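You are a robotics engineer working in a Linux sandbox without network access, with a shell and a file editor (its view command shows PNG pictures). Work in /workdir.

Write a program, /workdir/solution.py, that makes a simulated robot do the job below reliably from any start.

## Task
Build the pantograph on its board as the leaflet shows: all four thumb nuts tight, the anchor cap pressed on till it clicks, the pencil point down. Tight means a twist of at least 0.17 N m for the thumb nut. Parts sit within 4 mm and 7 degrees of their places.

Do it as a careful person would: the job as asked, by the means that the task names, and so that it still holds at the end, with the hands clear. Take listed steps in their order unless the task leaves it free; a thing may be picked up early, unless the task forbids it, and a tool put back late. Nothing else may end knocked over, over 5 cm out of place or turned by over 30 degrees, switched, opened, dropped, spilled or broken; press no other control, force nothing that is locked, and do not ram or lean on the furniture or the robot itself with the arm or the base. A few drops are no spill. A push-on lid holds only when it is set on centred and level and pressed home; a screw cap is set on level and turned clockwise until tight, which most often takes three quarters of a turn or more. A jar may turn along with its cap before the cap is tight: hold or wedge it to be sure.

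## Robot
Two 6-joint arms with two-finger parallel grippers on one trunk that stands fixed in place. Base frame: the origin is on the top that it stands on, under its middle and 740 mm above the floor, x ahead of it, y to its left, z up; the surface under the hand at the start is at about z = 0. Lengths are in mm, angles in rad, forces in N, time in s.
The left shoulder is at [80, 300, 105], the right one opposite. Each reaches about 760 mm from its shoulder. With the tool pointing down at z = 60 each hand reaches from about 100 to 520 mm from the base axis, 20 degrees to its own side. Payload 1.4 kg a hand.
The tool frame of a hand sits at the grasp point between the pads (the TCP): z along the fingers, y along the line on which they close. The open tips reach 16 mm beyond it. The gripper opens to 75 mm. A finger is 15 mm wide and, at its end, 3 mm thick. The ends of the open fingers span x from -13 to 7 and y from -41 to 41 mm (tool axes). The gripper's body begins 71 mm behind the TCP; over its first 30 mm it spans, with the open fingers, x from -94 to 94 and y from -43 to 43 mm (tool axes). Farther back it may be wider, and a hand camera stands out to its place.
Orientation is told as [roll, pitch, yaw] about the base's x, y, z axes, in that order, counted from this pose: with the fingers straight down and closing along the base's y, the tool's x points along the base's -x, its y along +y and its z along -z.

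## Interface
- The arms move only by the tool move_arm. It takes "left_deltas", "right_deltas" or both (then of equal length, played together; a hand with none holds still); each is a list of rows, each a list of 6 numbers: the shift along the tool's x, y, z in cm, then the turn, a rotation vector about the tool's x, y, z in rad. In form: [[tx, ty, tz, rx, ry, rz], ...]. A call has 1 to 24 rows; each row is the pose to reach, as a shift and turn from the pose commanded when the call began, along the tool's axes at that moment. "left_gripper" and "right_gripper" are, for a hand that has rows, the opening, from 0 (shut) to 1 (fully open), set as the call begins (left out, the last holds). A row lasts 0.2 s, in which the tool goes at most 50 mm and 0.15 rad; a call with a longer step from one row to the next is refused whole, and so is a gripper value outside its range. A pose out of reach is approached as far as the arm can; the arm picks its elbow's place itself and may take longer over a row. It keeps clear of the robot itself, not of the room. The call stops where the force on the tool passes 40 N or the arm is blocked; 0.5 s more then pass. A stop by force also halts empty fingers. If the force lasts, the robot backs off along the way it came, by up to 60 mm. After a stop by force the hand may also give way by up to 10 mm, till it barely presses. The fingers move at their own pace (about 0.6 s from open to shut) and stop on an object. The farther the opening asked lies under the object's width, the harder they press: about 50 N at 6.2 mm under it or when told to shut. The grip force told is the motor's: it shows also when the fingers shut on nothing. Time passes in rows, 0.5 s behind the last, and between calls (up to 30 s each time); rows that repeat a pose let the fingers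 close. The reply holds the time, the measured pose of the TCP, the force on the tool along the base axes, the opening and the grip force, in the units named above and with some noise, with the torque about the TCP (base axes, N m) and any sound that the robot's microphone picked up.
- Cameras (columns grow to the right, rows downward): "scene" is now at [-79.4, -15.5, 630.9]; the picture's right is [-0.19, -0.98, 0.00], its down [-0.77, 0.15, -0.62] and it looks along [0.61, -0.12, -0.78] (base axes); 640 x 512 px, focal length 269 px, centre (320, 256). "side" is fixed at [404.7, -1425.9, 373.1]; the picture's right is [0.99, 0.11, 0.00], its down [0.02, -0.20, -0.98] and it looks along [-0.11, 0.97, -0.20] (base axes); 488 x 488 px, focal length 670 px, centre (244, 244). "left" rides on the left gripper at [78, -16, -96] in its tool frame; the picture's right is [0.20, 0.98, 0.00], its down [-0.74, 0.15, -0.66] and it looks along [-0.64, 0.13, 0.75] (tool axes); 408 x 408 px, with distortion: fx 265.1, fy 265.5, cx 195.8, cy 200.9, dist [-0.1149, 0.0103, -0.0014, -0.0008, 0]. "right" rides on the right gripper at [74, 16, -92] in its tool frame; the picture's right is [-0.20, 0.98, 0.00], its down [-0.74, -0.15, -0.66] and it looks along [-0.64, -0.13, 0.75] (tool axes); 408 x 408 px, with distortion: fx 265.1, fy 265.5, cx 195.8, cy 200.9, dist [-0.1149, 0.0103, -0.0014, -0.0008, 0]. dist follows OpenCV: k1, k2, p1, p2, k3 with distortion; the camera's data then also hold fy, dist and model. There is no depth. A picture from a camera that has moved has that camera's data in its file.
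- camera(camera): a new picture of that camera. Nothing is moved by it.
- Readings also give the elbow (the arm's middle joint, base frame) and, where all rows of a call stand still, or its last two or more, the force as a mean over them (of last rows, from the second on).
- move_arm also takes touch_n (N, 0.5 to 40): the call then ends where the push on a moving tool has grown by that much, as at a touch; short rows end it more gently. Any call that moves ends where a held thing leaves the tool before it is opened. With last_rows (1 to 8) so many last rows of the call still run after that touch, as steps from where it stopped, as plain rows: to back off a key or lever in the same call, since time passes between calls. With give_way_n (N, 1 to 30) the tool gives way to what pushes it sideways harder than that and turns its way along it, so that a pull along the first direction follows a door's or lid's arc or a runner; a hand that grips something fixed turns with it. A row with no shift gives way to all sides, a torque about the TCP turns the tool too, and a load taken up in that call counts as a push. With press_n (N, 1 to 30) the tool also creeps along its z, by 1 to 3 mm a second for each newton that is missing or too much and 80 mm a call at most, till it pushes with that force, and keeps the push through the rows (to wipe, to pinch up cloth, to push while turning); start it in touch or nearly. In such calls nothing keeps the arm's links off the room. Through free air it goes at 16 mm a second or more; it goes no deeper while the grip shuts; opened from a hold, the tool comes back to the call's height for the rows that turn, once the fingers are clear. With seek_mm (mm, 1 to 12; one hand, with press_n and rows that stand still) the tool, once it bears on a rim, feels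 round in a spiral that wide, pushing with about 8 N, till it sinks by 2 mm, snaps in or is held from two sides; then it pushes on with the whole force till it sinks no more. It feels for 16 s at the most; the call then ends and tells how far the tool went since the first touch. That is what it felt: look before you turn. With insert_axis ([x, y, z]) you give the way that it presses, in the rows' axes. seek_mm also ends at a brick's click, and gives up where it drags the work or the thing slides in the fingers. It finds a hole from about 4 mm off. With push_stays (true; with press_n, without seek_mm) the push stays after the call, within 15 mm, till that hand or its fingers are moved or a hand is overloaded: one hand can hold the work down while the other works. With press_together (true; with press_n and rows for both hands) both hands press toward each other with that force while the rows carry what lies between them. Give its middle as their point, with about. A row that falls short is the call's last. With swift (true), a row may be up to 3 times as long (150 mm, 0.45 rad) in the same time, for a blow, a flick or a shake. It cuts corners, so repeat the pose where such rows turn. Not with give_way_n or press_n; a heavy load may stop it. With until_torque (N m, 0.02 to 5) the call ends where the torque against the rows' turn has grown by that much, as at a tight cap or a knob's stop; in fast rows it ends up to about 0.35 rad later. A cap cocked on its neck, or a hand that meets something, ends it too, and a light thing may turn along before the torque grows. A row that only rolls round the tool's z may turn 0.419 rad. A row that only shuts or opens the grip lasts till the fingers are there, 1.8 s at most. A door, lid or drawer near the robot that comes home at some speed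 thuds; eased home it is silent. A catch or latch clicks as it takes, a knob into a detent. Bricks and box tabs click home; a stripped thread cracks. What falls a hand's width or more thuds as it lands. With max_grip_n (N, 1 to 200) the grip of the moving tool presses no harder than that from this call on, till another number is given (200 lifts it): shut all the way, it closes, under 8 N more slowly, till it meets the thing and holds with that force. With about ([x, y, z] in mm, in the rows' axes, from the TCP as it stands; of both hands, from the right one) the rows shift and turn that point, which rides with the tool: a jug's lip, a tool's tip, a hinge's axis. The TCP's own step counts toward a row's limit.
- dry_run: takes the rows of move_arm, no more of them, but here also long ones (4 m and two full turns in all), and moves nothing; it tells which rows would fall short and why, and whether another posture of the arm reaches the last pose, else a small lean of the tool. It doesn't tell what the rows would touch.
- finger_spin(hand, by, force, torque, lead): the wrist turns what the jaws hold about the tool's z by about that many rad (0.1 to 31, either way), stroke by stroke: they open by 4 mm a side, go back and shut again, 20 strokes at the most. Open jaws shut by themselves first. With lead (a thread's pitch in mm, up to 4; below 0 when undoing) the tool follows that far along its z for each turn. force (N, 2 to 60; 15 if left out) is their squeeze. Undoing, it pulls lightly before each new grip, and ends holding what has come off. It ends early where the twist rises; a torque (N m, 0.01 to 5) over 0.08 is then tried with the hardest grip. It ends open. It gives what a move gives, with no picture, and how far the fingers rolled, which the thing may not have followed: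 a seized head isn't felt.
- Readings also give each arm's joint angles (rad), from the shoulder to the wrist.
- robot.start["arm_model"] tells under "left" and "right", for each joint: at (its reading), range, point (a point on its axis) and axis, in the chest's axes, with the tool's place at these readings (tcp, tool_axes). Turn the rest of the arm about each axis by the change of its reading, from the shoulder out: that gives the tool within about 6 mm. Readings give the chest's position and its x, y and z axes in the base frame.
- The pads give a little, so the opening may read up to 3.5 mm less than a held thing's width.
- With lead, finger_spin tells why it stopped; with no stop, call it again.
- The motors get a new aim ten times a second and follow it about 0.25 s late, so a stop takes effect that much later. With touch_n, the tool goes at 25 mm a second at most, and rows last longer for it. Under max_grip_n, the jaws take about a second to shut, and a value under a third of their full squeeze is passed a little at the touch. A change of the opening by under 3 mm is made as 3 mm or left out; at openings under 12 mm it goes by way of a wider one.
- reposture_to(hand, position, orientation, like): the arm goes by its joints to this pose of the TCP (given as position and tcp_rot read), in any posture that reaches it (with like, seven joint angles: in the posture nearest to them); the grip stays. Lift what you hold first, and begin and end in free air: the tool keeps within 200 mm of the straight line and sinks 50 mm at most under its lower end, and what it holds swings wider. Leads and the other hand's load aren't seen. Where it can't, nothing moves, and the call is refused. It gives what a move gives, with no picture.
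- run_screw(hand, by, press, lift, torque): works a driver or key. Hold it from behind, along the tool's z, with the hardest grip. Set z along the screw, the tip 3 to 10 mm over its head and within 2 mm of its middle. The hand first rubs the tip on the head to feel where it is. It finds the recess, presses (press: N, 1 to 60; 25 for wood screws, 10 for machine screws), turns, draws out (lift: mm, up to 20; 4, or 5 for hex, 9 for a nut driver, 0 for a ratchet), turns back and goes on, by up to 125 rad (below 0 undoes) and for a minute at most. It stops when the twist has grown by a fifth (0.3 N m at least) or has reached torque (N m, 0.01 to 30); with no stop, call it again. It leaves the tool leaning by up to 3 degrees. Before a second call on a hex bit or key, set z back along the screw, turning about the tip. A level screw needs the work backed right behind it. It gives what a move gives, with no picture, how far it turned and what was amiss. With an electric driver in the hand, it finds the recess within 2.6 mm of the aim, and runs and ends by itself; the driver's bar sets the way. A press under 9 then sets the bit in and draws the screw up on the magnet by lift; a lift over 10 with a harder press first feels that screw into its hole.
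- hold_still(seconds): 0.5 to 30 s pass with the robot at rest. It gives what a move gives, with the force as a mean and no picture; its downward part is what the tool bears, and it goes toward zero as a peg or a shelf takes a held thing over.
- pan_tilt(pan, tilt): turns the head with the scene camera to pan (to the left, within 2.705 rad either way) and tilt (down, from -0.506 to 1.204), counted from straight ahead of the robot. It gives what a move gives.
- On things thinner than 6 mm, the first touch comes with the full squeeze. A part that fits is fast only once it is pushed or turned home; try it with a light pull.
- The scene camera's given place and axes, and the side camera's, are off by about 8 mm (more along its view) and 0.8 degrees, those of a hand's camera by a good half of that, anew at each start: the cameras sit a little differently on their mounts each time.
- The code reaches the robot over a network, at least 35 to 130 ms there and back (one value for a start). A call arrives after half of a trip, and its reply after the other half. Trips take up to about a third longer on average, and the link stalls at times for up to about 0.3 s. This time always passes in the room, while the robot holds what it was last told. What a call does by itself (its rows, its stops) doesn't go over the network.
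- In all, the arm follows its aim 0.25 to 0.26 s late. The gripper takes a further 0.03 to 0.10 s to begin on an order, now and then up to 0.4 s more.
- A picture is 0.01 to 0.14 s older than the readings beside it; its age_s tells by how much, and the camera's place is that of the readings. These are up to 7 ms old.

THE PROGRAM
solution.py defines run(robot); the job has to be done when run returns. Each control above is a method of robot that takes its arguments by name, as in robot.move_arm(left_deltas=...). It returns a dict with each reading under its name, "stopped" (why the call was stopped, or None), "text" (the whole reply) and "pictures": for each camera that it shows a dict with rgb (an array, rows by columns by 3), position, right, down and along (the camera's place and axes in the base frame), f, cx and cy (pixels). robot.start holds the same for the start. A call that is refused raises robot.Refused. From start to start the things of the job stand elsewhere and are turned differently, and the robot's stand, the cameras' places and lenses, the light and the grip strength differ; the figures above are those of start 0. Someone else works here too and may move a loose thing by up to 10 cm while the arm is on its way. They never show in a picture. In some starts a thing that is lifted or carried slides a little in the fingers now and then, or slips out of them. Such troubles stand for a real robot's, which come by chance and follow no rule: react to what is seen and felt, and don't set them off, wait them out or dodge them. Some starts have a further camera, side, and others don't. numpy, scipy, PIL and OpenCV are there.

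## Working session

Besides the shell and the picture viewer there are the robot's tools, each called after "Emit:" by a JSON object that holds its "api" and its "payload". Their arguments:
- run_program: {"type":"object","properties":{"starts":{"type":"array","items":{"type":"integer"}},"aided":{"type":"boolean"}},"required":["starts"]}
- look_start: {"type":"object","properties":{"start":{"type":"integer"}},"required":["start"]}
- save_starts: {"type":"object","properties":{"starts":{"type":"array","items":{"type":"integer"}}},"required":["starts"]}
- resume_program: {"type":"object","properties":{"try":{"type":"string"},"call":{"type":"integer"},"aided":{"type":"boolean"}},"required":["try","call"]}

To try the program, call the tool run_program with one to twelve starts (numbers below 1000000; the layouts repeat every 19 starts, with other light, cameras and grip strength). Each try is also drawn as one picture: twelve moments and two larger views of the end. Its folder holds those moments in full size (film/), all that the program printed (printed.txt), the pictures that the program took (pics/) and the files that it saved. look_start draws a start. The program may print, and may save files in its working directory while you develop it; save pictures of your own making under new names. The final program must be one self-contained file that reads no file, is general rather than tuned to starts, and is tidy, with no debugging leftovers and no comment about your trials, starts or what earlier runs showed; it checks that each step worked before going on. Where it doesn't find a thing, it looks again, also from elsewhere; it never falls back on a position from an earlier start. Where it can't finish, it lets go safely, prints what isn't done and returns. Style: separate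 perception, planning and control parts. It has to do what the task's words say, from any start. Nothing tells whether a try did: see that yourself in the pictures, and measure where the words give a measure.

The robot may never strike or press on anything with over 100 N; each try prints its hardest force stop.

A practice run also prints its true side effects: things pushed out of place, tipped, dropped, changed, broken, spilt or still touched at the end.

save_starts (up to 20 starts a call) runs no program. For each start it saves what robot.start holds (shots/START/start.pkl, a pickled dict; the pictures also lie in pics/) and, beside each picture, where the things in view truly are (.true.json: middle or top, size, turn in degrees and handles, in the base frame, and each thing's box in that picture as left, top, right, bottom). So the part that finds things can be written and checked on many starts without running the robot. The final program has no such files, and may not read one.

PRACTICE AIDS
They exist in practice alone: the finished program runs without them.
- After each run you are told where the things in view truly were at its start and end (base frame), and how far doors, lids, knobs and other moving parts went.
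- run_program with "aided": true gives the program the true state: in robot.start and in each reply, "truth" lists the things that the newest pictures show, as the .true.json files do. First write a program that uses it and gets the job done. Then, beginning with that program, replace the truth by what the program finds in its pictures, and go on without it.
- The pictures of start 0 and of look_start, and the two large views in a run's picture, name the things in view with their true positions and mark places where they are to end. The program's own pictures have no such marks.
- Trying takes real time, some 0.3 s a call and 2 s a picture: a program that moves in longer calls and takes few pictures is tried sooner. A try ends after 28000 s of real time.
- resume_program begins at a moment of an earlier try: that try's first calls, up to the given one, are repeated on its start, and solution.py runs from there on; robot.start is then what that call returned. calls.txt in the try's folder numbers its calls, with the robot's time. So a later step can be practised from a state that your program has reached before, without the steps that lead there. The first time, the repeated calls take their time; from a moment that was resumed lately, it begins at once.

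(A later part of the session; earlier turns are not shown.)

```bash
cd /workdir; cat src/d_tracking.py src/e_finding.py
```

```text
# ======================================================================================================
# Perception: fitting a body's outline to a picture
# ======================================================================================================

class View:
    """A picture, with the body of the camera that took it."""

    def __init__(self, world, camera, picture):
        self.world, self.camera = world, camera
        self.info = {key: value for key, value in picture.items() if key != 'rgb'}  # DEV
        self.image = cv2.GaussianBlur(picture['rgb'].astype(np.float32), (0, 0), 0.5) + 10
        self.tones = np.log(self.image) @ TONE_OF_RGB.T.astype(np.float32)
        self.size = np.array(self.image.shape[1::-1])
        self.focal = np.array([picture['f'], picture.get('fy', picture['f'])])
        self.centre = np.array([picture['cx'], picture['cy']])
        self.distortion = np.array(picture.get('dist', np.zeros(5)), float)
        self.slopes = {}
        self.mask_fingers()

    def mask_fingers(self):
        self.hidden = self.cover([body for body in self.world.bodies if body.name in ('finger', 'palm')
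                                  and body.parent is self.camera.parent], 3)

    def project(self, points):
        x, y = np.moveaxis(points[..., :2] / np.maximum(points[..., 2:], 1.0), -1, 0)
        k1, k2, p1, p2, _ = self.distortion
        square = np.minimum(x * x + y * y, 3.0)
        scale = 1 + k1 * square + k2 * square ** 2
        return np.stack([x * scale + 2 * p1 * x * y + p2 * (square + 2 * x * x),
                         y * scale + 2 * p2 * x * y + p1 * (square + 2 * y * y)], -1) * self.focal + self.centre

    def rays(self, pixels):
        flat = cv2.undistortPoints(((pixels - self.centre) / self.focal).reshape(-1, 1, 2), np.eye(3), self.distortion)
        return unit(np.c_[flat[:, 0], np.ones(len(flat))])

    def pose_of(self, body):
        return inverse(self.world.pose(self.camera)) @ self.world.pose(body)

    def inside(self, pixels, margin=2):
        return ((pixels >= margin) & (pixels <= self.size - 1 - margin)).all(-1)

    def silhouette(self, placed, margin):
        """The pixels that these (solid, pose) pairs take up."""
        mask = np.zeros(self.image.shape[:2], np.uint8)
        for solid, pose in placed:
            points = carry(pose, np.vstack([solid.vertices, solid.edges[:, 0]]))
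            if (points[:, 2] > 10).sum() > 2:
                pixels = self.project(points[points[:, 2] > 10]).clip(-3000, 3000)
                cv2.fillConvexPoly(mask, cv2.convexHull((pixels * 8).round().astype(np.int32)), 1, shift=3)
        return cv2.dilate(mask, cv2.getStructuringElement(cv2.MORPH_ELLIPSE, (2 * margin + 1,) * 2)) > 0

    def cover(self, bodies, margin, materials=range(len(MATERIALS))):
        return self.silhouette([(solid, pose) for body in bodies for pose in [self.pose_of(body)] for solid in body.solids
                                if solid.material in materials], margin)

    def cast(self, rays, placed):
        """For each ray the distance, the solid and the material that it meets first among (body, pose) pairs."""
        camera = self.world.pose(self.camera)
        depth = camera[2, 3] / np.maximum(-rays @ camera[2, :3], 1e-4)
        hit, material = np.zeros(len(rays), np.int64), np.zeros(len(rays), int)
        for body, pose in placed:
            eye, local = place_of(inverse(pose)), rays @ pose[:3, :3]
            for solid in body.solids:
                offset = solid.middle - eye
                near = np.flatnonzero(offset @ offset - np.maximum(local @ offset, 0) ** 2 < solid.radius ** 2)
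                if len(near):
                    rate = local[near] @ solid.planes[:, :3].T
                    reach = -(solid.planes[:, :3] @ eye + solid.planes[:, 3]) / np.where(rate == 0, 1e-12, rate)
                    enter, leave = np.where(rate < 0, reach, 0).max(1), np.where(rate >= 0, reach, np.inf).min(1)
                    first = (enter < leave) & (enter < depth[near])
                    near = near[first]
                    depth[near], hit[near], material[near] = enter[first], id(solid), solid.material
        return depth, hit, material

    def slope(self, scale):
        """The step in tone across each pixel, along the columns and the rows, at this scale."""
        if scale not in self.slopes:
            soft = cv2.GaussianBlur(self.tones, (0, 0), scale)
            gain = 2.5 * np.hypot(scale, 1.0) / 8
            self.slopes[scale] = np.concatenate([cv2.Sobel(soft, -1, 1, 0), cv2.Sobel(soft, -1, 0, 1)], -1) * gain
        return self.slopes[scale]


class Outline:
    """The points of a body's silhouette that a view should show, each with the change of tone across it.
    With whole, what rides on the body counts as a part of it."""

    def __init__(self, view, body, pose, whole=False):
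        self.view, self.own = view, body.name == 'finger'
        eye = place_of(inverse(pose))
        members = [(body, np.eye(4))] + [(other, other.pose) for other in view.world.bodies if whole and other.parent is body]
        solids, frames = zip(*[(solid, frame) for member, frame in members for solid in member.solids if solid.weight])
        edges = np.vstack([solid.edges @ frame[:3, :3].T + np.outer([1, 0, 0, 0], place_of(frame))
                           for solid, frame in zip(solids, frames)])
        owner = np.repeat(np.arange(len(solids)), [len(solid.edges) for solid in solids])
        facing = np.einsum('nfk,nk->nf', edges[:, 2:], eye - edges[:, 0]) > 0
        spots = carry(pose, edges[:, 0])
        keep = (facing[:, 0] != facing[:, 1]) & (spots[:, 2] > 25) & view.inside(view.project(spots), -25)
        edges, owner = edges[keep], owner[keep]
        self.points, self.tangents, self.outward = edges[:, 0], edges[:, 1], edges[:, 2] + edges[:, 3]
        self.weights, self.contrast = np.zeros(0), np.zeros((0, 3))
        if not len(edges):
            return
        pixels, normals = self.trace(pose)
        placed = [(other, pose @ inverse(view.pose_of(body)) @ view.pose_of(other) if other is body or other.rides_on(body)
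                   else view.pose_of(other)) for other in view.world.bodies if other.known and other.solids]
        probes = pixels + np.array([-0.6, 0.6, 3.0, -2.2])[:, None, None] * normals
        depth, hit, material = (part.reshape(4, -1) for part in view.cast(view.rays(probes), placed))
        distance = np.linalg.norm(self.points - eye, axis=1)
        flat = np.array([solid.flat for solid in solids])[owner]
        step = TONE_TABLE[material[0]] - TONE_TABLE[material[1]]
        if self.own:
            step[:] = TONES['gripper']
        strength = (step ** 2) @ TONE_TRUST
        keep = ((hit[0] == np.array([id(solid) for solid in solids])[owner]) & (material[0] != material[1])
                & (depth[1] > distance * 0.985) & (material[2] == material[1]) & (material[3] == material[0])
                & (strength > 0.02))
        resting = ~flat & (depth[1] < distance + 1.5)
        weights = np.array([solid.weight for solid in solids])[owner] * np.where(resting, 0.3, 1.0)
        contrast = (step * TONE_TRUST) / np.maximum(strength, 0.02)[:, None]
        self.points, self.tangents, self.outward = self.points[keep], self.tangents[keep], self.outward[keep]
        self.weights, self.contrast = weights[keep], contrast[keep]
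        self.dev = [solids[k] for k in owner[keep]], resting[keep]  # DEV

    def trace(self, pose):
        """Where the points fall in the picture, and the outward normals there."""
        project = self.view.project
        pixels = project(carry(pose, self.points))
        normals = unit(project(carry(pose, self.points + 0.1 * self.tangents)) - pixels)[:, ::-1] * [1, -1]
        out = project(carry(pose, self.points + 0.1 * self.outward)) - pixels
        return pixels, normals * np.where((normals * out).sum(1) < 0, -1, 1)[:, None]

    def motion(self, pose):
        """How a twist of the body moves the points in the picture (n x 2 x 6)."""
        project = self.view.project
        pixels = project(carry(pose, self.points))
        along = np.stack([project(carry(pose, self.points + 0.1 * axis)) - pixels for axis in (X, Y, Z)], -1) / 0.1
        return np.concatenate([along, np.cross(self.points[:, None], along)], -1)

    def visible(self, pixels):
        column, row = np.moveaxis(pixels.round().astype(int).clip(0, self.view.size - 1), -1, 0)
        return self.view.inside(pixels) & (self.own | ~self.view.hidden[row, column]), row, column

    def search(self, pose, covariance, random):
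        """The pose within the covariance at which the outline meets the picture's edges best, by sampling."""
        subset = random.permutation(len(self.points))[:90]
        values, vectors = np.linalg.eigh(covariance)
        root = vectors * np.sqrt(np.maximum(values, 0))
        pixels, normals = (part[subset] for part in self.trace(pose))
        motion = self.motion(pose)[subset] @ root
        wanted = -(normals[:, :, None] * self.contrast[subset, None]).reshape(-1, 6).astype(np.float32)
        reach = np.sqrt(np.mean(np.sum(motion ** 2, (1, 2))))
        if reach < 1.5:
            return pose
        rates, axes = np.linalg.eigh(np.einsum('nij,nik->jk', motion, motion) / len(subset))
        draws = np.vstack([np.zeros(6), random.normal(size=(int(np.clip(reach * 120, 300, 3000)), 6))])
        for scale in [scale for scale in (4, 2) if reach > 2.5 * scale] + [1, 1]:
            seen, row, column = self.visible(pixels + np.einsum('nij,kj->kni', motion, draws))
            response = np.einsum('kni,ni->kn', self.view.slope(scale)[row, column], wanted).clip(-0.3, 0.8)
            score = np.where(seen, response, 0.15) @ self.weights[subset] / self.weights[subset].sum()
            best = draws[np.argsort(0.008 * (draws ** 2).sum(1) - score)[:15]]
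            jitter = axes * np.minimum(0.5, 0.8 * scale / np.sqrt(np.maximum(rates, 1e-9)))
            draws = np.vstack([best, np.repeat(best, 50, 0) + random.normal(size=(750, 6)) @ jitter.T])
        return pose @ pose_of(root @ best[0])

    def measure(self, pose, reach):
        """For each point whether it is in view, whether an edge lies within reach, and how far outward."""
        pixels, normals = self.trace(pose)
        steps = np.arange(-reach - 2, reach + 2.01, 0.5)
        lines = pixels[:, None] + steps[:, None] * normals[:, None]
        seen = self.visible(pixels[:, None] + np.array([-2, 0, 2])[:, None] * normals[:, None])[0].all(1)
        profile = np.mean([cv2.remap(self.view.image, (lines + side * normals[:, None, ::-1] * [1, -1]).astype(np.float32),
                                     None, cv2.INTER_LINEAR, borderMode=cv2.BORDER_REPLICATE) for side in (-0.8, 0, 0.8)], 0)
        channels = self.contrast @ TONE_OF_RGB
        inner, outer, steps = profile[:, :-6], profile[:, 6:], steps[3:-3]
        response = np.einsum('nsk,nk->ns', np.log(inner / outer), channels)
        peak = np.argmax(np.minimum(response, 1.5) * (1 - 0.35 * (steps / reach) ** 2) + 0.05 * response, 1)
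        index = np.arange(len(peak))
        level = (inner + outer)[index, peak]
        linear = np.einsum('nsk,nk->ns', (profile[:, 1:-5] - profile[:, 5:-1]) / level[:, None], channels)
        close = np.abs(np.arange(len(steps)) - peak[:, None]) <= 2
        top = np.argmax(np.where(close, linear, -np.inf), 1).clip(1, len(steps) - 2)
        before, at, after = (linear[index, top + k] for k in (-1, 0, 1))
        offset = steps[top] + 0.25 * np.clip((before - after) / np.minimum(before - 2 * at + after, -1e-6), -2, 2)
        return seen, seen & (response[index, peak] > 0.22) & (at >= np.maximum(before, after)), offset, normals

    def fit(self, pose, prior, covariance, reaches):
        """Draws the outline onto the edges; gives the Fit."""
        stiffness = np.zeros((7, 7))
        stiffness[:6, :6] = np.linalg.inv(covariance + spread(*[1e-2] * 3, *[1e-4] * 3))
        stiffness[6, 6] = 1 / 0.25 ** 2
        for reach in reaches:
            seen, found, offset, normals = self.measure(pose, reach)
            rows = np.c_[np.einsum('ni,nij->nj', normals, self.motion(pose)), np.ones(len(offset))]
            weights = self.weights * found / max(1.0, (self.weights * found).sum() / 40)
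            pull, step = np.r_[twist_of(inverse(pose) @ prior), 0], np.zeros(7)
            for scale in (reach / 2, reach / 3, reach / 4, reach / 4):
                trust = weights / (1 + ((offset - rows @ step) / scale) ** 2) / (0.15 * reach + 0.1) ** 2
                normal, slope = rows.T @ (rows * trust[:, None]), rows.T @ (trust * offset)
                step = np.linalg.solve(normal + stiffness, slope + stiffness @ pull)
            pose = pose @ pose_of(step[:6])
        good = found & (np.abs(offset - rows @ step) < 0.9)
        share = normal[:6, 6] / (normal[6, 6] + stiffness[6, 6])
        information = normal[:6, :6] - np.outer(share, normal[6, :6])
        rest = slope[:6] - share * slope[6] - information @ step[:6]
        free = np.linalg.solve(information + spread(*[0.5] * 3, *[20] * 3), rest)
        return Fit(pose, pose @ pose_of(free), information, self.weights @ good, self.weights @ seen)


class Fit:
    """pose heeds the prior, seen only the picture. support and expected are weighted counts of outline points."""

    def __init__(self, pose, seen=None, information=None, support=0.0, expected=0.0):
        self.pose, self.seen, self.information, self.support, self.expected = pose, seen, information, support, expected
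        self.quality = support / (expected + 1)
        self.good = support > 8 and self.quality > 0.55


RANDOM = np.random.default_rng(0)


def track(view, body, pose, covariance, whole=False):
    """Fits the body to the picture from a pose in the camera's frame and that pose's covariance."""
    outline = Outline(view, body, pose, whole)
    if len(outline.points) < 6:
        return Fit(pose)
    fit = outline.fit(outline.search(pose, covariance, RANDOM), pose, covariance, (4, 3))
    outline = Outline(view, body, fit.pose, whole)
    return outline.fit(fit.pose, pose, covariance, (3, 2, 2)) if len(outline.points) >= 6 else Fit(pose)


# ======================================================================================================
# Perception: the height of things, and finding them by their colours
# ======================================================================================================

class Terrain:
    """The height of all that stands on the table, but for one body, on a grid."""
    CORNER, CELL, SHAPE = np.array([-300.0, -900.0]), 1.5, np.array([760, 1200])
    REACHES = (1.5, 4.5, 9.0, 18.0)
    DEPTHS = {'pine pocket': 5.0, 'walnut pocket': POCKET_DEPTH}

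    def __init__(self, world, spared=None):
        self.heights = np.zeros(self.SHAPE, np.float32)
        for body in world.bodies:
            if body.known and body is not spared and not any(body.rides_on(arm) for arm in world.arms.values()):
                for solid in body.solids:
                    self.add(solid, world.pose(body))
        sizes = [2 * round(reach / self.CELL) + 1 for reach in self.REACHES]
        self.widened = [cv2.dilate(self.heights, cv2.getStructuringElement(cv2.MORPH_ELLIPSE, (size, size))).ravel()
                        for size in sizes]

    def add(self, solid, pose):
        depth = self.DEPTHS.get(MATERIALS[solid.material])
        corners = (carry(pose, solid.vertices)[:, :2] - self.CORNER) / self.CELL
        low, high = np.clip([corners.min(0), corners.max(0) + 2], 0, self.SHAPE).astype(int)
        if (solid.flat and not depth) or (high <= low).any():
            return
        inside = np.zeros(high - low, np.uint8)
        cv2.fillConvexPoly(inside, cv2.convexHull(((corners - low)[:, ::-1] * 8).round().astype(np.int32)), 1, shift=3)
        cells = np.argwhere(inside) + low
        planes = solid.planes @ inverse(pose)
        planes = planes[planes[:, 2] > 0.1]
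        tops = (-((cells * self.CELL + self.CORNER) @ planes[:, :2].T + planes[:, 3]) / planes[:, 2]).min(1)
        self.heights[tuple(cells.T)] = tops - depth if depth else np.maximum(self.heights[tuple(cells.T)], tops)

    def cells(self, points):
        rows, columns = (((points[..., k] - self.CORNER[k]) / self.CELL + 0.5).astype(np.int32).clip(0, self.SHAPE[k] - 1)
                         for k in (0, 1))
        return rows * int(self.SHAPE[1]) + columns

    def under(self, points):
        return self.heights.ravel()[self.cells(points)]

    def gap(self, poses, points, enough):
        """For each pose, about how near these points that ride with it come to anything, up to enough."""
        gaps = []
        for batch in np.array_split(poses.astype(np.float32), len(poses) // 200 + 1):
            placed = (batch[:, :3, :3] @ points.T.astype(np.float32) + batch[:, :3, 3:]).transpose(0, 2, 1)
            cells = self.cells(placed)
            gaps.append(np.min([np.maximum((placed[..., 2] - widened[cells]).min(1), inner)
                                for inner, widened in zip((-np.inf,) + self.REACHES, self.widened) if inner < enough], 0))
        return np.minimum(np.concatenate(gaps), enough)


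# How the materials look from above, against the table, and how much each part of a tone tells.
COLOURS = {'table': (-0.1, 0, 0), 'paper': (0.4, 0, 0), 'walnut': (-0.55, 0.28, 0.24), 'pine': (-0.08, 0.13, 0.22),
           'beech': (-0.25, 0.22, 0.3), 'brass': (-0.6, 0.24, 0.7), 'black': (-1.5, 0.04, 0.05),
           'red': (-0.9, 0.75, 0.15), 'blue': (-0.6, -0.45, -0.35)}
COLOUR_TRUST = np.array([0.25, 1.0, 1.0])


class Colours:
    """Tells for each pixel of a view how much it looks like each material, from -1 to 1."""

    def __init__(self, view):
        self.view, world = view, view.world
        self.blocked = view.hidden | view.cover([body for body in world.bodies if body.known and body.name in
                                                 ('stand', 'leaflet')], 2) | self.arms()
        tones = (view.tones - self.grey()) * COLOUR_TRUST
        self.distances = {name: np.linalg.norm(tones - colour * COLOUR_TRUST, axis=-1) for name, colour in COLOURS.items()}

    def arms(self):
        view, mask = self.view, np.zeros(self.view.image.shape[:2], np.uint8)
        for hand, arm in view.world.arms.items():
            if not view.camera.rides_on(arm):
                balls = [(*place_of(pose), 62) for pose in links(hand, arm.joints)][:-1]
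                balls += [(*carry(arm.tool(), (0, 0, -95)), 105), (*carry(arm.tool(), (0, 0, 0)), 48)]
                for ball in np.vstack([np.linspace(a, b, 10) for a, b in zip(balls, balls[1:])]):
                    point = carry(inverse(view.world.pose(view.camera)), ball[:3])
                    if point[2] > max(ball[3], 0.4 * np.linalg.norm(point)):
                        radius = view.focal[0] * ball[3] * np.linalg.norm(point) ** 0.5 / point[2] ** 1.5
                        cv2.circle(mask, view.project(point).round().astype(int).tolist(), int(radius), 1, -1)
        return mask > 0

    def grey(self):
        """The tone that the table has in this picture, judged from the surfaces that are known."""
        view = self.view
        pixels = np.argwhere(~self.blocked[::8, ::8]) * 8
        rays = view.rays(pixels[:, ::-1].astype(float))
        depth, _, material = view.cast(rays, [(body, view.pose_of(body)) for body in view.world.bodies if body.known])
        x, y, _ = carry(view.world.pose(view.camera), rays * depth[:, None]).T
        far = 450 if all(body.known for body in view.world.bodies if 'board' in body.name) else 165
        names = np.array(MATERIALS)[material]
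        sure = np.isin(names, ('walnut', 'pine')) | ((names == 'table') & (x > 0) & (x < far) & (np.abs(y) < 420))
        if sure.sum() < 20:
            names[:], sure[:] = 'table', True
        return np.median(view.tones[tuple(pixels[sure].T)] - [COLOURS[name] for name in names[sure]], 0)

    def evidence(self, *names):
        own, other = (np.min([distance for name, distance in self.distances.items() if (name in names) == wanted], 0)
                      for wanted in (True, False))
        return np.where(self.blocked, 0, np.clip((other - own) / 0.04, -1, 1)).astype(np.float32)

    def unexplained(self, part):
        """The evidence for a part's colour, less what other known things account for."""
        view, colour = self.view, part.kind.colour
        alike = [MATERIALS.index(name) for name in (colour, 'ring' if colour == 'red' else colour)]
        others = [body for body in view.world.bodies if body.known and body is not part]
        evidence = self.evidence(colour)
        return np.where(view.cover(others, 2, alike), np.minimum(evidence, -0.1), evidence)


def sightings(view, evidence, footprint, height, yaws, cell, count):
    """Lays the evidence flat at a height and gives the best (score, pose) matches of a convex footprint in it."""
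    grid = np.stack([*np.meshgrid(np.arange(-40, 660, cell), np.arange(-780, 780, cell), indexing='ij')], -1)
    points = carry(inverse(view.world.pose(view.camera)) @ shift(0, 0, height), np.pad(grid, ((0, 0), (0, 0), (0, 1))))
    pixels = np.where(points[..., 2:] > 0.3 * np.linalg.norm(points, axis=-1, keepdims=True), view.project(points), -9)
    flat = cv2.remap(evidence, pixels.astype(np.float32), None, cv2.INTER_LINEAR)
    rim = int(np.ceil(9 / cell))
    half = int(np.linalg.norm(footprint[:, :2], axis=1).max() / cell) + rim + 3
    scores = []
    for yaw in yaws:
        shape = np.zeros((2 * half + 1,) * 2, np.uint8)
        corners = (carry(turn(Z * yaw), footprint)[:, 1::-1] / cell + half) * 8
        cv2.fillConvexPoly(shape, cv2.convexHull(corners.round().astype(np.int32)), 1, shift=3)
        inner, outer = (cv2.dilate(shape, cv2.getStructuringElement(cv2.MORPH_ELLIPSE, (2 * k + 1,) * 2)) for k in (1, 1 + rim))
        inside, around = (cv2.filter2D(image, -1, mask / mask.sum(), borderType=cv2.BORDER_CONSTANT)
                          for image, mask in ((flat, shape), (np.maximum(flat, 0), outer - inner)))
        scores.append(inside - 0.8 * around)
    score, which, found = np.max(scores, 0), np.argmax(scores, 0), []
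    for _ in range(count):
        best = np.unravel_index(score.argmax(), score.shape)
        found.append((score[best], shift(*grid[best], height) @ turn(Z * yaws[which[best]])))
        score[apart(grid, grid[best]) < 24] = -1
    return found


def part_sightings(colours, part, count):
    """Where a view shows something like the part, best first; a sighting's place lies on the ray to its middle."""
    kind = part.kind
    lying = kind.lying(turn(Y * kind.rests[0] * DEG))
    footprint = carry(lying, kind.solids[0].vertices)
    long = np.ptp(footprint[:, 0]) > 40
    found = sightings(colours.view, colours.unexplained(part), footprint * [1, 0.9, 1] if long else footprint * 0.8,
                      25, np.arange(0, 180, 4 if long else 180) * DEG, 2.5, count)
    return [(score, pose) for score, pose in found if score > (0.12 if long else 0.2)]


def attitudes(kind, yaw):
    """The ways that a part may lie, each with whether that is a flat and steady one."""
    if kind.is_bar:
        return [(turn(Z * (yaw + half)), steady) for half in (0, np.pi)[:3 - kind.turns] for steady in (True, False)]
    if 0 not in kind.rests:
        return [(turn(Z * (yaw + half)) @ turn(Y * 90 * DEG), steady) for half in (0, np.pi) for steady in (True, False)]
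    ways = [(turn(Y * tilt * DEG) @ turn(Z * yaw * DEG), True) for tilt in kind.rests if tilt != 90
            for yaw in ((0, 20, 40) if kind.turns else (0,))]
    leaning = [(90, 12, True), (25, 6, False), (52, 8, False), (120, 8, False)]
    return ways + [(turn(Z * 2 * np.pi * k / count) @ turn(Y * tilt * DEG), steady)
                   for tilt, count, steady in leaning for k in range(count)]


def resting_poses(terrain, kind, eye, sighting, attitude):
    """The poses with this attitude, borne by the terrain, whose middle lies on the ray from the eye to a sighting."""
    lying, ray = kind.lying(attitude), place_of(sighting) - eye
    around = terrain.under(place_of(sighting) + skin_of([box((-40, 40), (-40, 40), (0, 1), 'table')], 8))
    for level in np.unique(around[around < 60].round()):
        x, y, _ = eye + ray * (level + carry(lying, kind.middle)[2] - eye[2]) / ray[2]
        pose = shift(x, y, level) @ lying
        heights = terrain.under(carry(pose, kind.skin)) - level
        if np.mean(np.abs(heights) < 1.5) > 0.04 and np.mean(heights > 1.5) < (0.03 if kind.is_bar else 0.4):
            yield pose


def sliding(pose, distance, angle, lift=0.02, tilt=1e-4, point=(0, 0, 0)):
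    """The covariance, in a body's own axes, of its moving about on a level top."""
    axes = adjoint(shift(*point) @ inverse(pose) @ shift(*place_of(pose)))
    return axes @ spread(distance, distance, lift, tilt, tilt, angle) @ axes.T


class Guess:
    """A way that a part may lie, with its pose counted from a nearby body, and how well views bear it out."""

    def __init__(self, world, part, near, pose, steady):
        self.part, self.near, self.steady, self.scores = part, near, steady, []
        self.pose, kind = inverse(world.pose(near)) @ pose, part.kind
        self.covariance = sliding(pose, 5 if kind.is_bar else 3, 0.05 if kind.is_bar else 0.25,
                                  *((0.4, 0.01) if steady else (4, 0.1) if kind.is_bar else (2, 0.2)), kind.middle)

    @property
    def score(self):
        return np.mean(self.scores) + 0.06 * self.steady

    def test(self, view, evidence):
        """Fits the guess to one more view, and scores its outline and how well it covers the part's colour."""
        part, kind, frame = self.part, self.part.kind, view.pose_of(self.near)
        covariance = self.covariance + sliding(np.eye(4), 0.6, 0.005, 0.6, 0.005)
        fit = track(view, part, frame @ self.pose, covariance)
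        if fit.information is None:
            return
        self.pose = inverse(frame) @ fit.pose
        self.covariance = np.linalg.inv(np.linalg.inv(covariance) + 0.5 * fit.information)
        own = view.silhouette([(solid, fit.pose) for solid in part.solids if solid.material == part.solids[0].material], 0)
        close = cv2.dilate(own.astype(np.uint8), np.ones((17, 17))) > 0
        covered = evidence[own].sum() / max(np.maximum(evidence[close], 0).sum(), np.abs(evidence[own]).sum(), 1)
        self.scores.append(0.5 * (fit.quality + covered))
        self.dev = getattr(self, 'dev', []) + [(round(fit.quality, 2), round(float(covered), 2))]  # DEV
```

```bash
cd /workdir; cat src/f_bench.py src/h_control.py src/i_skills.py
```

```text
# ======================================================================================================
# Perception: keeping track of the things on the table
# ======================================================================================================

class Kind:
    """What parts of one sort have in common. turns is how many equal ways they can stand (0: round);
    holds are the points that they can be gripped at, with how far the tips may reach past each."""

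    def __init__(self, solids, turns, width, holds):
        self.solids, self.turns, self.width, self.holds = solids, turns, width, holds


def bar_holds(*places):
    return [((x, 0, BAR_THICKNESS / 2), depth) for depth in (6.0, 2.5) for x in places]


KINDS = {
    'pivot': Kind(pivot_solids('black'), 6, 6, [((0, 0, HEAD_HEIGHT + 10), 8.0)]),
    'tracer pivot': Kind(pivot_solids('red'), 6, 6, [((0, 0, HEAD_HEIGHT + 10), 8.0)]),
    'plain long bar': Kind(bar_solids((-95, 0, 95)), 2, BAR_WIDTH, bar_holds(0, -18, 18, -55, 55, -72, 72)),
    'socket bar': Kind(bar_solids((-95, 0), 95), 1, BAR_WIDTH, bar_holds(55, -55, 70, -70)),
    'short bar': Kind(bar_solids((-47.5, 47.5)), 2, BAR_WIDTH, bar_holds(0, -15, 15)),
    'thumb nut': Kind(nut_solids(), 0, 2 * NUT_RADIUS, [((0, 0, 9.5), 6.5)]),
    'anchor cap': Kind(cap_solids(), 0, 2 * CAP_RADIUS, [((0, 0, 10), 6.5)]),
    'thick pencil': Kind(pencil_solids(), 0, 2 * PENCIL_RADIUS, [((0, 0, 70), 10.0)]),
}


def sliding(pose, distance, angle, lift=0.02, tilt=1e-4):
    """The covariance, in a body's own axes, of its moving about on a level top."""
    axes = np.kron(np.eye(2), pose[:3, :3].T)
    return axes @ spread(distance, distance, lift, tilt, tilt, angle) @ axes.T


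class Bench:
    """The robot's two hands and all that it knows of the table."""

    def __init__(self, robot):
        self.robot, self.world = robot, World()
        self.hands = [Hand(robot, self.world, name) for name in HANDS]
        self.board = self.world.add('pantograph board', board_solids())
        self.rack = self.world.add('bar board', rack_solids())
        self.tray = self.world.add('pivot board', tray_solids())
        self.boards = [self.board, self.rack, self.tray]
        self.parts = []

    def add_part(self, name, parent, pose, covariance):
        self.parts.append(self.world.add(name, KINDS[name].solids, parent, pose, covariance))
        return self.parts[-1]

    def pose(self, body):
        return self.world.pose(body)

    def site(self, name, height):
        return self.pose(self.board) @ shift(*SITES[name], height)

    def unsettle(self, body, distance, angle):
        self.world.doubt(body, sliding(self.pose(body), distance, angle))

    def gripped(self, hand, part, grip):
        """The part is now between the jaws, which have centred it and laid their faces against it."""
        kind, world = KINDS[part.name], self.world
        world.hand_over(part, hand.model)
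        hand.held = part
        say('in hand', twist_of(part.pose @ grip) * [1, 1, 1, 1e3, 1e3, 1e3])  # DEV
        axes = adjoint(grip @ shift(0, 0, 8))
        world.doubt(part, axes @ spread(0.4, 2, 0.3, 0.04, 0.01, 0.04) @ axes.T)
        flat = kind.width == BAR_WIDTH
        trust = np.diag([0, 1 / 0.2 ** 2, 0, 1 / 0.006 ** 2, 0, flat / 0.006 ** 2])
        back = np.linalg.inv(axes)
        world.fuse(hand.model, part, inverse(grip), back.T @ trust @ back, np.zeros((6, 6)))

    def view_from(self, hand):
        picture = self.robot.camera(camera=hand.name)['pictures'][hand.name]
        return View(self.world, hand.camera, picture)

    def fit(self, view, body, extra=0.0, whole=False):
        """Fits a body to the view; extra is more doubt about its pose."""
        pose, matrix = self.world.between(view.camera, body)
        covariance = matrix @ self.world.covariance @ matrix.T + extra
        fit = track(view, body, pose, covariance, whole)
        log_fit(view, body, pose, covariance, fit)  # DEV
        return fit

    def measure(self, view, body, extra=None):
        """Takes a good fit into the estimate. Where the body is not where it should be, tries with extra doubt."""
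        fit = self.fit(view, body)
        if extra is not None and fit.expected > 12 and fit.quality < 0.7:
            first, second = self.fit(view, body, whole=True), self.fit(view, body, extra, whole=True)
            if second.good and second.quality > first.quality + 0.2 and second.support > first.support + 6:
                self.world.doubt(body, extra)
                self.world.fuse(view.camera, body, second.seen, second.information, spread(*[0.5] * 3, *[0.003] * 3))
                fit = self.fit(view, body)
        if fit.good:
            floor = spread(*[0.05] * 3, *[2e-4] * 3) if body in self.boards else spread(*[0.2] * 3, *[0.005] * 3)
            self.world.fuse(view.camera, body, fit.seen, fit.information, floor)
        return fit

    def look(self, hand, *parts):
        """Takes a picture with the hand's camera and measures the boards and these parts; gives the fits."""
        view = self.view_from(hand)
        if hand.held is None and hand.width > 12 and hand.finger_looks < 6:
            hand.finger_looks += 1
            for finger in hand.fingers:
                self.measure(view, finger)
            view.mask_fingers()
        fits, distance = {}, lambda body: np.linalg.norm(place_of(view.pose_of(body)))
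        for board in sorted(self.boards, key=distance):
            if distance(board) < 420:
                fits[board] = self.measure(view, board, sliding(self.pose(board), 6, 0.04))
        for part in self.parts:
            if part.parent is self.board and part not in parts and distance(part) < 240:
                fits[part] = self.measure(view, part)
        for part in parts:
            fits[part] = self.measure(view, part)
        log_look(self, hand, view, fits)  # DEV
        return fits


# ======================================================================================================
# Control: soft joints with friction
# ======================================================================================================

ROW_TIME, MOST_ROWS, ROW_SHIFT, ROW_TURN = 0.2, 24, 48.0, 0.145
OPEN_WIDTH = 75.0
TIP = 16.0
FAST, STEADY, SLOW = 190.0, 60.0, 25.0
JOINT_LAG = np.array([0.06, 0.05, 0.05, 0.14, 0.14, 0.14])
STIFFNESS = np.array([110.0, 110.0, 90.0, 10.0, 10.0, 10.0])
PULSE_GAIN = np.array([0.2, 0.6, 0.47, 0.35, 0.37, 0.36])


class Setback(Exception):
    """A step went otherwise than planned."""


def friction_band(joints):
    """How far the command has to lead each joint, upward and downward, to make it move."""
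    out = 2.64 * np.sin(joints[1]) - 0.8
    middle, half = np.array([0, 0, -3, 0, 0, 0]), np.array([5, 18 + 4.5 * out, 18, 17, 15, 14])
    return (middle + half) * MRAD, (middle - half) * MRAD


def pulse_for(joints, change):
    """How far one row has to swing out to leave each joint moved by a few mrad."""
    out = 2.64 * np.sin(joints[1]) - 0.8
    up, down = np.array([10, 28.5 + 8.6 * out, 23, 12, 20, 17]), -np.array([10, 37 + 10 * out, 27, 24, 27, 24])
    return np.where(np.abs(change) < 0.3 * MRAD, 0, np.where(change > 0, up, down) * MRAD + change / PULSE_GAIN)


class Hand:
    """One arm. Poses given to it are true ones; aim is what the motors were last told."""

    def __init__(self, robot, world, name):
        self.robot, self.world, self.name = robot, world, name
        start = robot.start
        self.model = world.add_arm(name, joints_for(name, read_pose(start, name)))
        mount = inverse(read_pose(start, name)) @ camera_pose(start['pictures'][name])
        self.camera = world.add('camera', [], self.model, mount, spread(3.7, 3.7, 4, 0.005, 0.005, 0.005))
        self.fingers = [world.add('finger', finger_solids(side), self.model, np.eye(4)) for side in (1, -1)]
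        self.palm = world.add('palm', palm_solids(), self.model, np.eye(4))
        self.aim, self.held, self.parked, self.finger_looks = None, None, False, 0
        self.stiction = np.zeros((2, 6))
        self.note(start)

    @property
    def joints(self):
        return self.model.joints

    @property
    def tool(self):
        return self.model.tool()

    def note(self, reply):
        self.reply, self.width = reply, reply[self.name + '_gripper_width']
        self.squeeze = reply[self.name + '_grasp_force']
        self.world.arm_moved(self.name, joints_for(self.name, read_pose(reply, self.name)))
        for finger, side in zip(self.fingers, (1, -1)):
            finger.pose = shift(0, side * self.width / 2, 0)

    def synchronise(self):
        """Tells the motors the pose that they read, so that the command is known again."""
        self.aim = self.joints.clip(JOINT_LOW + 0.01, JOINT_HIGH - 0.01)
        pose = forward(self.name, self.aim)[0]
        angles = Rotation.from_matrix((pose @ DOWN)[:3, :3]).as_euler('xyz')
        self.note(self.robot.reposture_to(hand=self.name, position=place_of(pose).tolist(), orientation=angles.tolist()))

    def send(self, aims, width=None, **options):
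        """Plays joint commands, one a row; a step too long for a row takes several."""
        if self.aim is None:
            self.synchronise()
        rows, last = [], self.aim
        for aim in np.clip(aims, JOINT_LOW + 0.004, JOINT_HIGH - 0.004):
            step = twist_of(inverse(forward(self.name, last)[0]) @ forward(self.name, aim)[0])
            count = int(max(np.linalg.norm(step[:3]) / ROW_SHIFT, np.linalg.norm(step[3:]) / ROW_TURN)) + 1
            rows += list(np.linspace(last, aim, count + (count > 1) + 1)[1:])
            last = aim
        if width is not None:
            options[self.name + '_gripper'] = float(np.clip(width / OPEN_WIDTH, 0, 1))
        for chunk in np.array_split(rows, -(-len(rows) // MOST_ROWS)):
            back = inverse(forward(self.name, self.aim)[0])
            deltas = [(twist_of(back @ forward(self.name, aim)[0]) * [0.1, 0.1, 0.1, 1, 1, 1]).tolist() for aim in chunk]
            before = self.joints.copy(), self.aim  # DEV
            self.note(self.robot.move_arm(**{self.name + '_deltas': deltas}, **options))
            self.aim = chunk[-1]
            log_move(self, before, chunk)  # DEV
            if self.reply['stopped'] or 'as far as the arm can' in self.reply['text']:
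                self.aim = None
                raise Setback(f'the {self.name} arm was stopped ({self.reply["stopped"] or "out of reach"})')

    def leading(self, path):
        """The commands under which the joints follow a path in spite of their friction and lag."""
        path = np.array(path)
        steps = np.diff(np.vstack([self.joints, path]), axis=0)
        way = np.clip(np.cumsum(steps, 0) - np.cumsum(np.vstack([np.zeros((3, 6)), steps]), 0)[:-3], -1, 1)
        way = np.where(np.abs(path - self.joints).max(0) < 1.5 * MRAD, 0, np.clip(way / MRAD, -1, 1))
        up, down = np.array([friction_band(joints) for joints in path]).transpose(1, 0, 2)
        aims = path + np.where(way > 0, up, -down) * way
        aims[:-1] += JOINT_LAG / ROW_TIME * steps[1:]
        return list(aims)

    def follow(self, path, width=None):
        """Runs through joint readings, one a row, and rests at the last with no strain on the joints."""
        aims = self.leading(path)
        self.send(aims + [aims[-1], path[-1]], width)

    def pace(self, waypoints, speed, start=None):
        """Joint readings row by row along straight lines in joint space, easing in and out."""
        points = np.array([self.joints if start is None else start] + list(waypoints))
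        poses = [forward(self.name, joints)[0] for joints in points]
        costs = [max(np.linalg.norm(twist[:3]), 330 * np.linalg.norm(twist[3:]), 300 * np.abs(b - a).max(), 1e-6)
                 for twist, a, b in zip([twist_of(inverse(p) @ q) for p, q in zip(poses, poses[1:])], points, points[1:])]
        marks = np.r_[0, np.cumsum(costs)]
        count = int(marks[-1] / (speed * ROW_TIME)) + 1
        steps = np.r_[0.5, np.ones(count - 1), 0.5, 0.2] if speed > SLOW else np.ones(count)
        at = np.cumsum(steps) / steps.sum() * marks[-1]
        return np.array([np.interp(at, marks, column) for column in points.T]).T

    def line(self, goal, start=None):
        """Joint readings along the tool's straight way to a pose; it leans outward where it must."""
        start = self.tool if start is None else start
        twist = twist_of(inverse(start) @ goal)
        count = int(max(np.linalg.norm(twist[:3]) / 12, np.linalg.norm(twist[3:]) / 0.1)) + 1
        way = [self.nearest(start @ pose_of(twist * k / count)) for k in range(1, count + 1)]
        if any(joints is None for joints in way):
            raise Setback(f'the {self.name} hand cannot reach')
        return way

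    def nearest(self, tool, margin=0.02, most=50):
        """Joint readings for the tool's place, with the least outward lean that brings it within reach."""
        place = place_of(tool)
        axis = unit(np.cross(place - arm_base(self.name), Z))
        for lean in np.arange(0, most) * DEG:
            joints = self.model.joints_to_read(shift(*place) @ turn(axis * lean) @ shift(*-place) @ tool)
            if joint_margin(joints) >= margin:
                return joints
        return None

    def glide(self, goal, speed=SLOW, width=None):
        self.follow(self.pace(self.line(goal), speed), width)

    def error_at(self, goal, point, joints=None):
        """The twist from the tool to the goal at a point that rides with it, and how the joints change it."""
        joints = self.joints if joints is None else joints
        tool = self.model.tool(joints)
        here = carry(tool, point)
        error = np.r_[carry(goal, point) - here, twist_of(goal @ inverse(tool))[3:]]
        return error, adjoint(shift(*-here)) @ forward(self.name, self.model.true_joints(joints))[1]

    def jog(self, change):
        """Moves the joints a little; small changes are made by a pulse whose size is learnt as it goes."""
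        here = self.joints
        if np.abs(change).max() > 16 * MRAD:
            return self.follow([here + change / 2, here + change])
        way, pulse = (change < 0).astype(int), pulse_for(here, change)
        self.send([here, here + pulse + np.sign(pulse) * self.stiction[way, range(6)], here])
        short = np.sign(pulse) * (change - (self.joints - here)) / PULSE_GAIN
        self.stiction[way, range(6)] = (self.stiction[way, range(6)] + 0.5 * short.clip(-0.008, 0.008)).clip(-0.01, 0.025)

    def correct(self, error, rates, tolerance):
        """One jog toward less error, with the wrist alone where that is enough; False if none is needed."""
        if np.all(np.abs(error) < tolerance):
            return False
        room = np.array([np.minimum(JOINT_LOW + 0.025 - self.joints, 0), np.maximum(JOINT_HIGH - 0.025 - self.joints, 0)])
        for chosen in ([3], [4], [5], [3, 4], [3, 4, 5], [1, 3, 4, 5], [0, 3, 4, 5], [0, 1, 3, 4, 5], [0, 1, 2, 3, 4, 5]):
            change = np.zeros(6)
            change[chosen] = lsq_linear(rates[:, chosen] / tolerance[:, None], error / tolerance, room[:, chosen], 'bvls').x
            if np.all(np.abs(error - rates @ change) < 0.7 * tolerance):
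                break
        self.jog(change)
        return True

    def trim(self, goal, point, tolerance, tries=6):
        for _ in range(tries):
            if not self.correct(*self.error_at(goal, point), tolerance):
                return

    def sunk(self, depth, point):
        """The joint readings after the shoulder alone has lowered a point of the tool by this much."""
        joints, goal = self.joints.copy(), carry(self.tool, point)[2] - depth
        for _ in range(3):
            x, y, z = carry(self.model.tool(joints), point) - arm_base(self.name)
            joints[1] += (z + arm_base(self.name)[2] - goal) / (np.hypot(x, y) - LINKS[0][0])
        return joints

    def sink(self, depth, point, push=0.0, speed=12.0):
        """Lowers a point of the tool by the shoulder alone, while friction holds the other joints. If it is held up
        at the end of its way, it bears down with about push newtons."""
        count = int(abs(depth) / (speed * ROW_TIME)) + 1
        lever = np.linalg.norm((carry(self.tool, point) - arm_base(self.name))[:2]) / 1000
        goal = self.sunk(depth, point) + np.eye(6)[1] * push * lever / STIFFNESS[1]
        aims = self.leading(np.linspace(self.joints, goal, count + 1)[1:])
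        self.send(aims + aims[-1:])

    def relax(self, width=None, rows=1, **options):
        self.send([self.joints] * rows, width, **options)

    def set_width(self, width, **options):
        self.send([self.joints if self.aim is None else self.aim] * 2, width, **options)


def camera_pose(picture):
    left, _, right = np.linalg.svd(np.array([picture['right'], picture['down'], picture['along']], float).T)
    pose = shift(*picture['position'])
    pose[:3, :3] = left @ right
    return pose


# ======================================================================================================
# Control: taking parts and setting them down
# ======================================================================================================

LOOSE = np.array([1.0, 1.0, 1.2, 0.02, 0.02, 0.03])
ROUGH = np.array([2.5, 2.5, 3.0, 0.04, 0.04, 0.06])


def make_way(bench, hand):
    for other in bench.hands:
        if other is not hand:
            park(other)


def take(bench, part, transfer):
    hand, kind, world = transfer.hand, KINDS[part.name], bench.world
    grip = transfer.grip.pose
    world.restate(part, inverse(bench.pose(part)) @ transfer.source)
    make_way(bench, hand)
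    travel(hand, bench.pose(part) @ grip @ shift(0, 0, -55), kind.width + PLAY_TO_GRIP)
    bench.look(hand, part)
    for back in (22, 0):
        hand.glide(bench.pose(part) @ grip @ shift(0, 0, -back), STEADY if back else SLOW)
        say('glide error', hand.error_at(bench.pose(part) @ grip @ shift(0, 0, -back), Z * 10)[0] * [1, 1, 1, 1e3, 1e3, 1e3])  # DEV
        bench.look(hand, part)
        hand.trim(bench.pose(part) @ grip @ shift(0, 0, -back), Z * 10, ROUGH if back else LOOSE)
    bench.look(hand, part)
    before = hand.joints.copy()  # DEV
    hand.set_width(0)
    hand.set_width(0)
    say('gripped', hand.width, hand.squeeze, (hand.joints - before) * 1e3)  # DEV
    bench.gripped(hand, part, grip)
    hand.glide(shift(0, 0, 20) @ hand.tool, SLOW)
    bench.look(hand, part)
    say('in hand', twist_of(part.pose @ grip) * [1, 1, 1, 1e3, 1e3, 1e3])  # DEV


def facing(part, pose, target):
    """The target, turned about its axis to the one of the part's equal poses that is nearest to this pose."""
    relative = inverse(target) @ pose
    yaw = np.arctan2(relative[1, 0] - relative[0, 1], relative[0, 0] + relative[1, 1])
    turns = KINDS[part.name].turns
    return target @ turn(Z * (yaw - wrap(yaw, 2 * np.pi / turns) if turns else yaw))


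def offset_from(bench, part, support, target):
    """The twist from a pose on the support to the part."""
    pose = bench.pose(part)
    return twist_of(inverse(facing(part, pose, bench.pose(support) @ target)) @ pose)


def tool_for(bench, part, support, target, height):
    """The tool's pose with which the held part is at a height over a pose on the support."""
    return shift(0, 0, height) @ facing(part, bench.pose(part), bench.pose(support) @ target) @ inverse(part.pose)


def line_up(bench, hand, support, target, entry, tolerance, watch=()):
    """Jogs the held part till a sink of a few millimetres will take it to the height entry over the target."""
    part = hand.held
    for attempt in range(12):
        bench.look(hand, *watch)
        for _ in range(3):
            goal, point = tool_for(bench, part, support, target, entry), place_of(part.pose)
            gap = offset_from(bench, part, support, target)[2] - entry
            error, rates = hand.error_at(goal, point, hand.sunk(gap, point))
            error[2] = 4.0 - gap
            say('line up', error * [1, 1, 1, 1e3, 1e3, 1e3])  # DEV
            fresh = _ == 0
            if not hand.correct(error, rates, tolerance * (1 + 0.05 * attempt)):
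                if fresh:
                    return gap
                break
            if np.all(np.abs(error) < 3 * tolerance):
                break
    raise Setback(f'the {part.name} could not be lined up')


def let_go(bench, hand, support, back=30):
    part = hand.held
    hand.relax(KINDS[part.name].width + PLAY_TO_GRIP, rows=2)
    bench.world.hand_over(part, support)
    hand.held = None
    hand.glide(hand.tool @ shift(0, 0, -back), STEADY)
```

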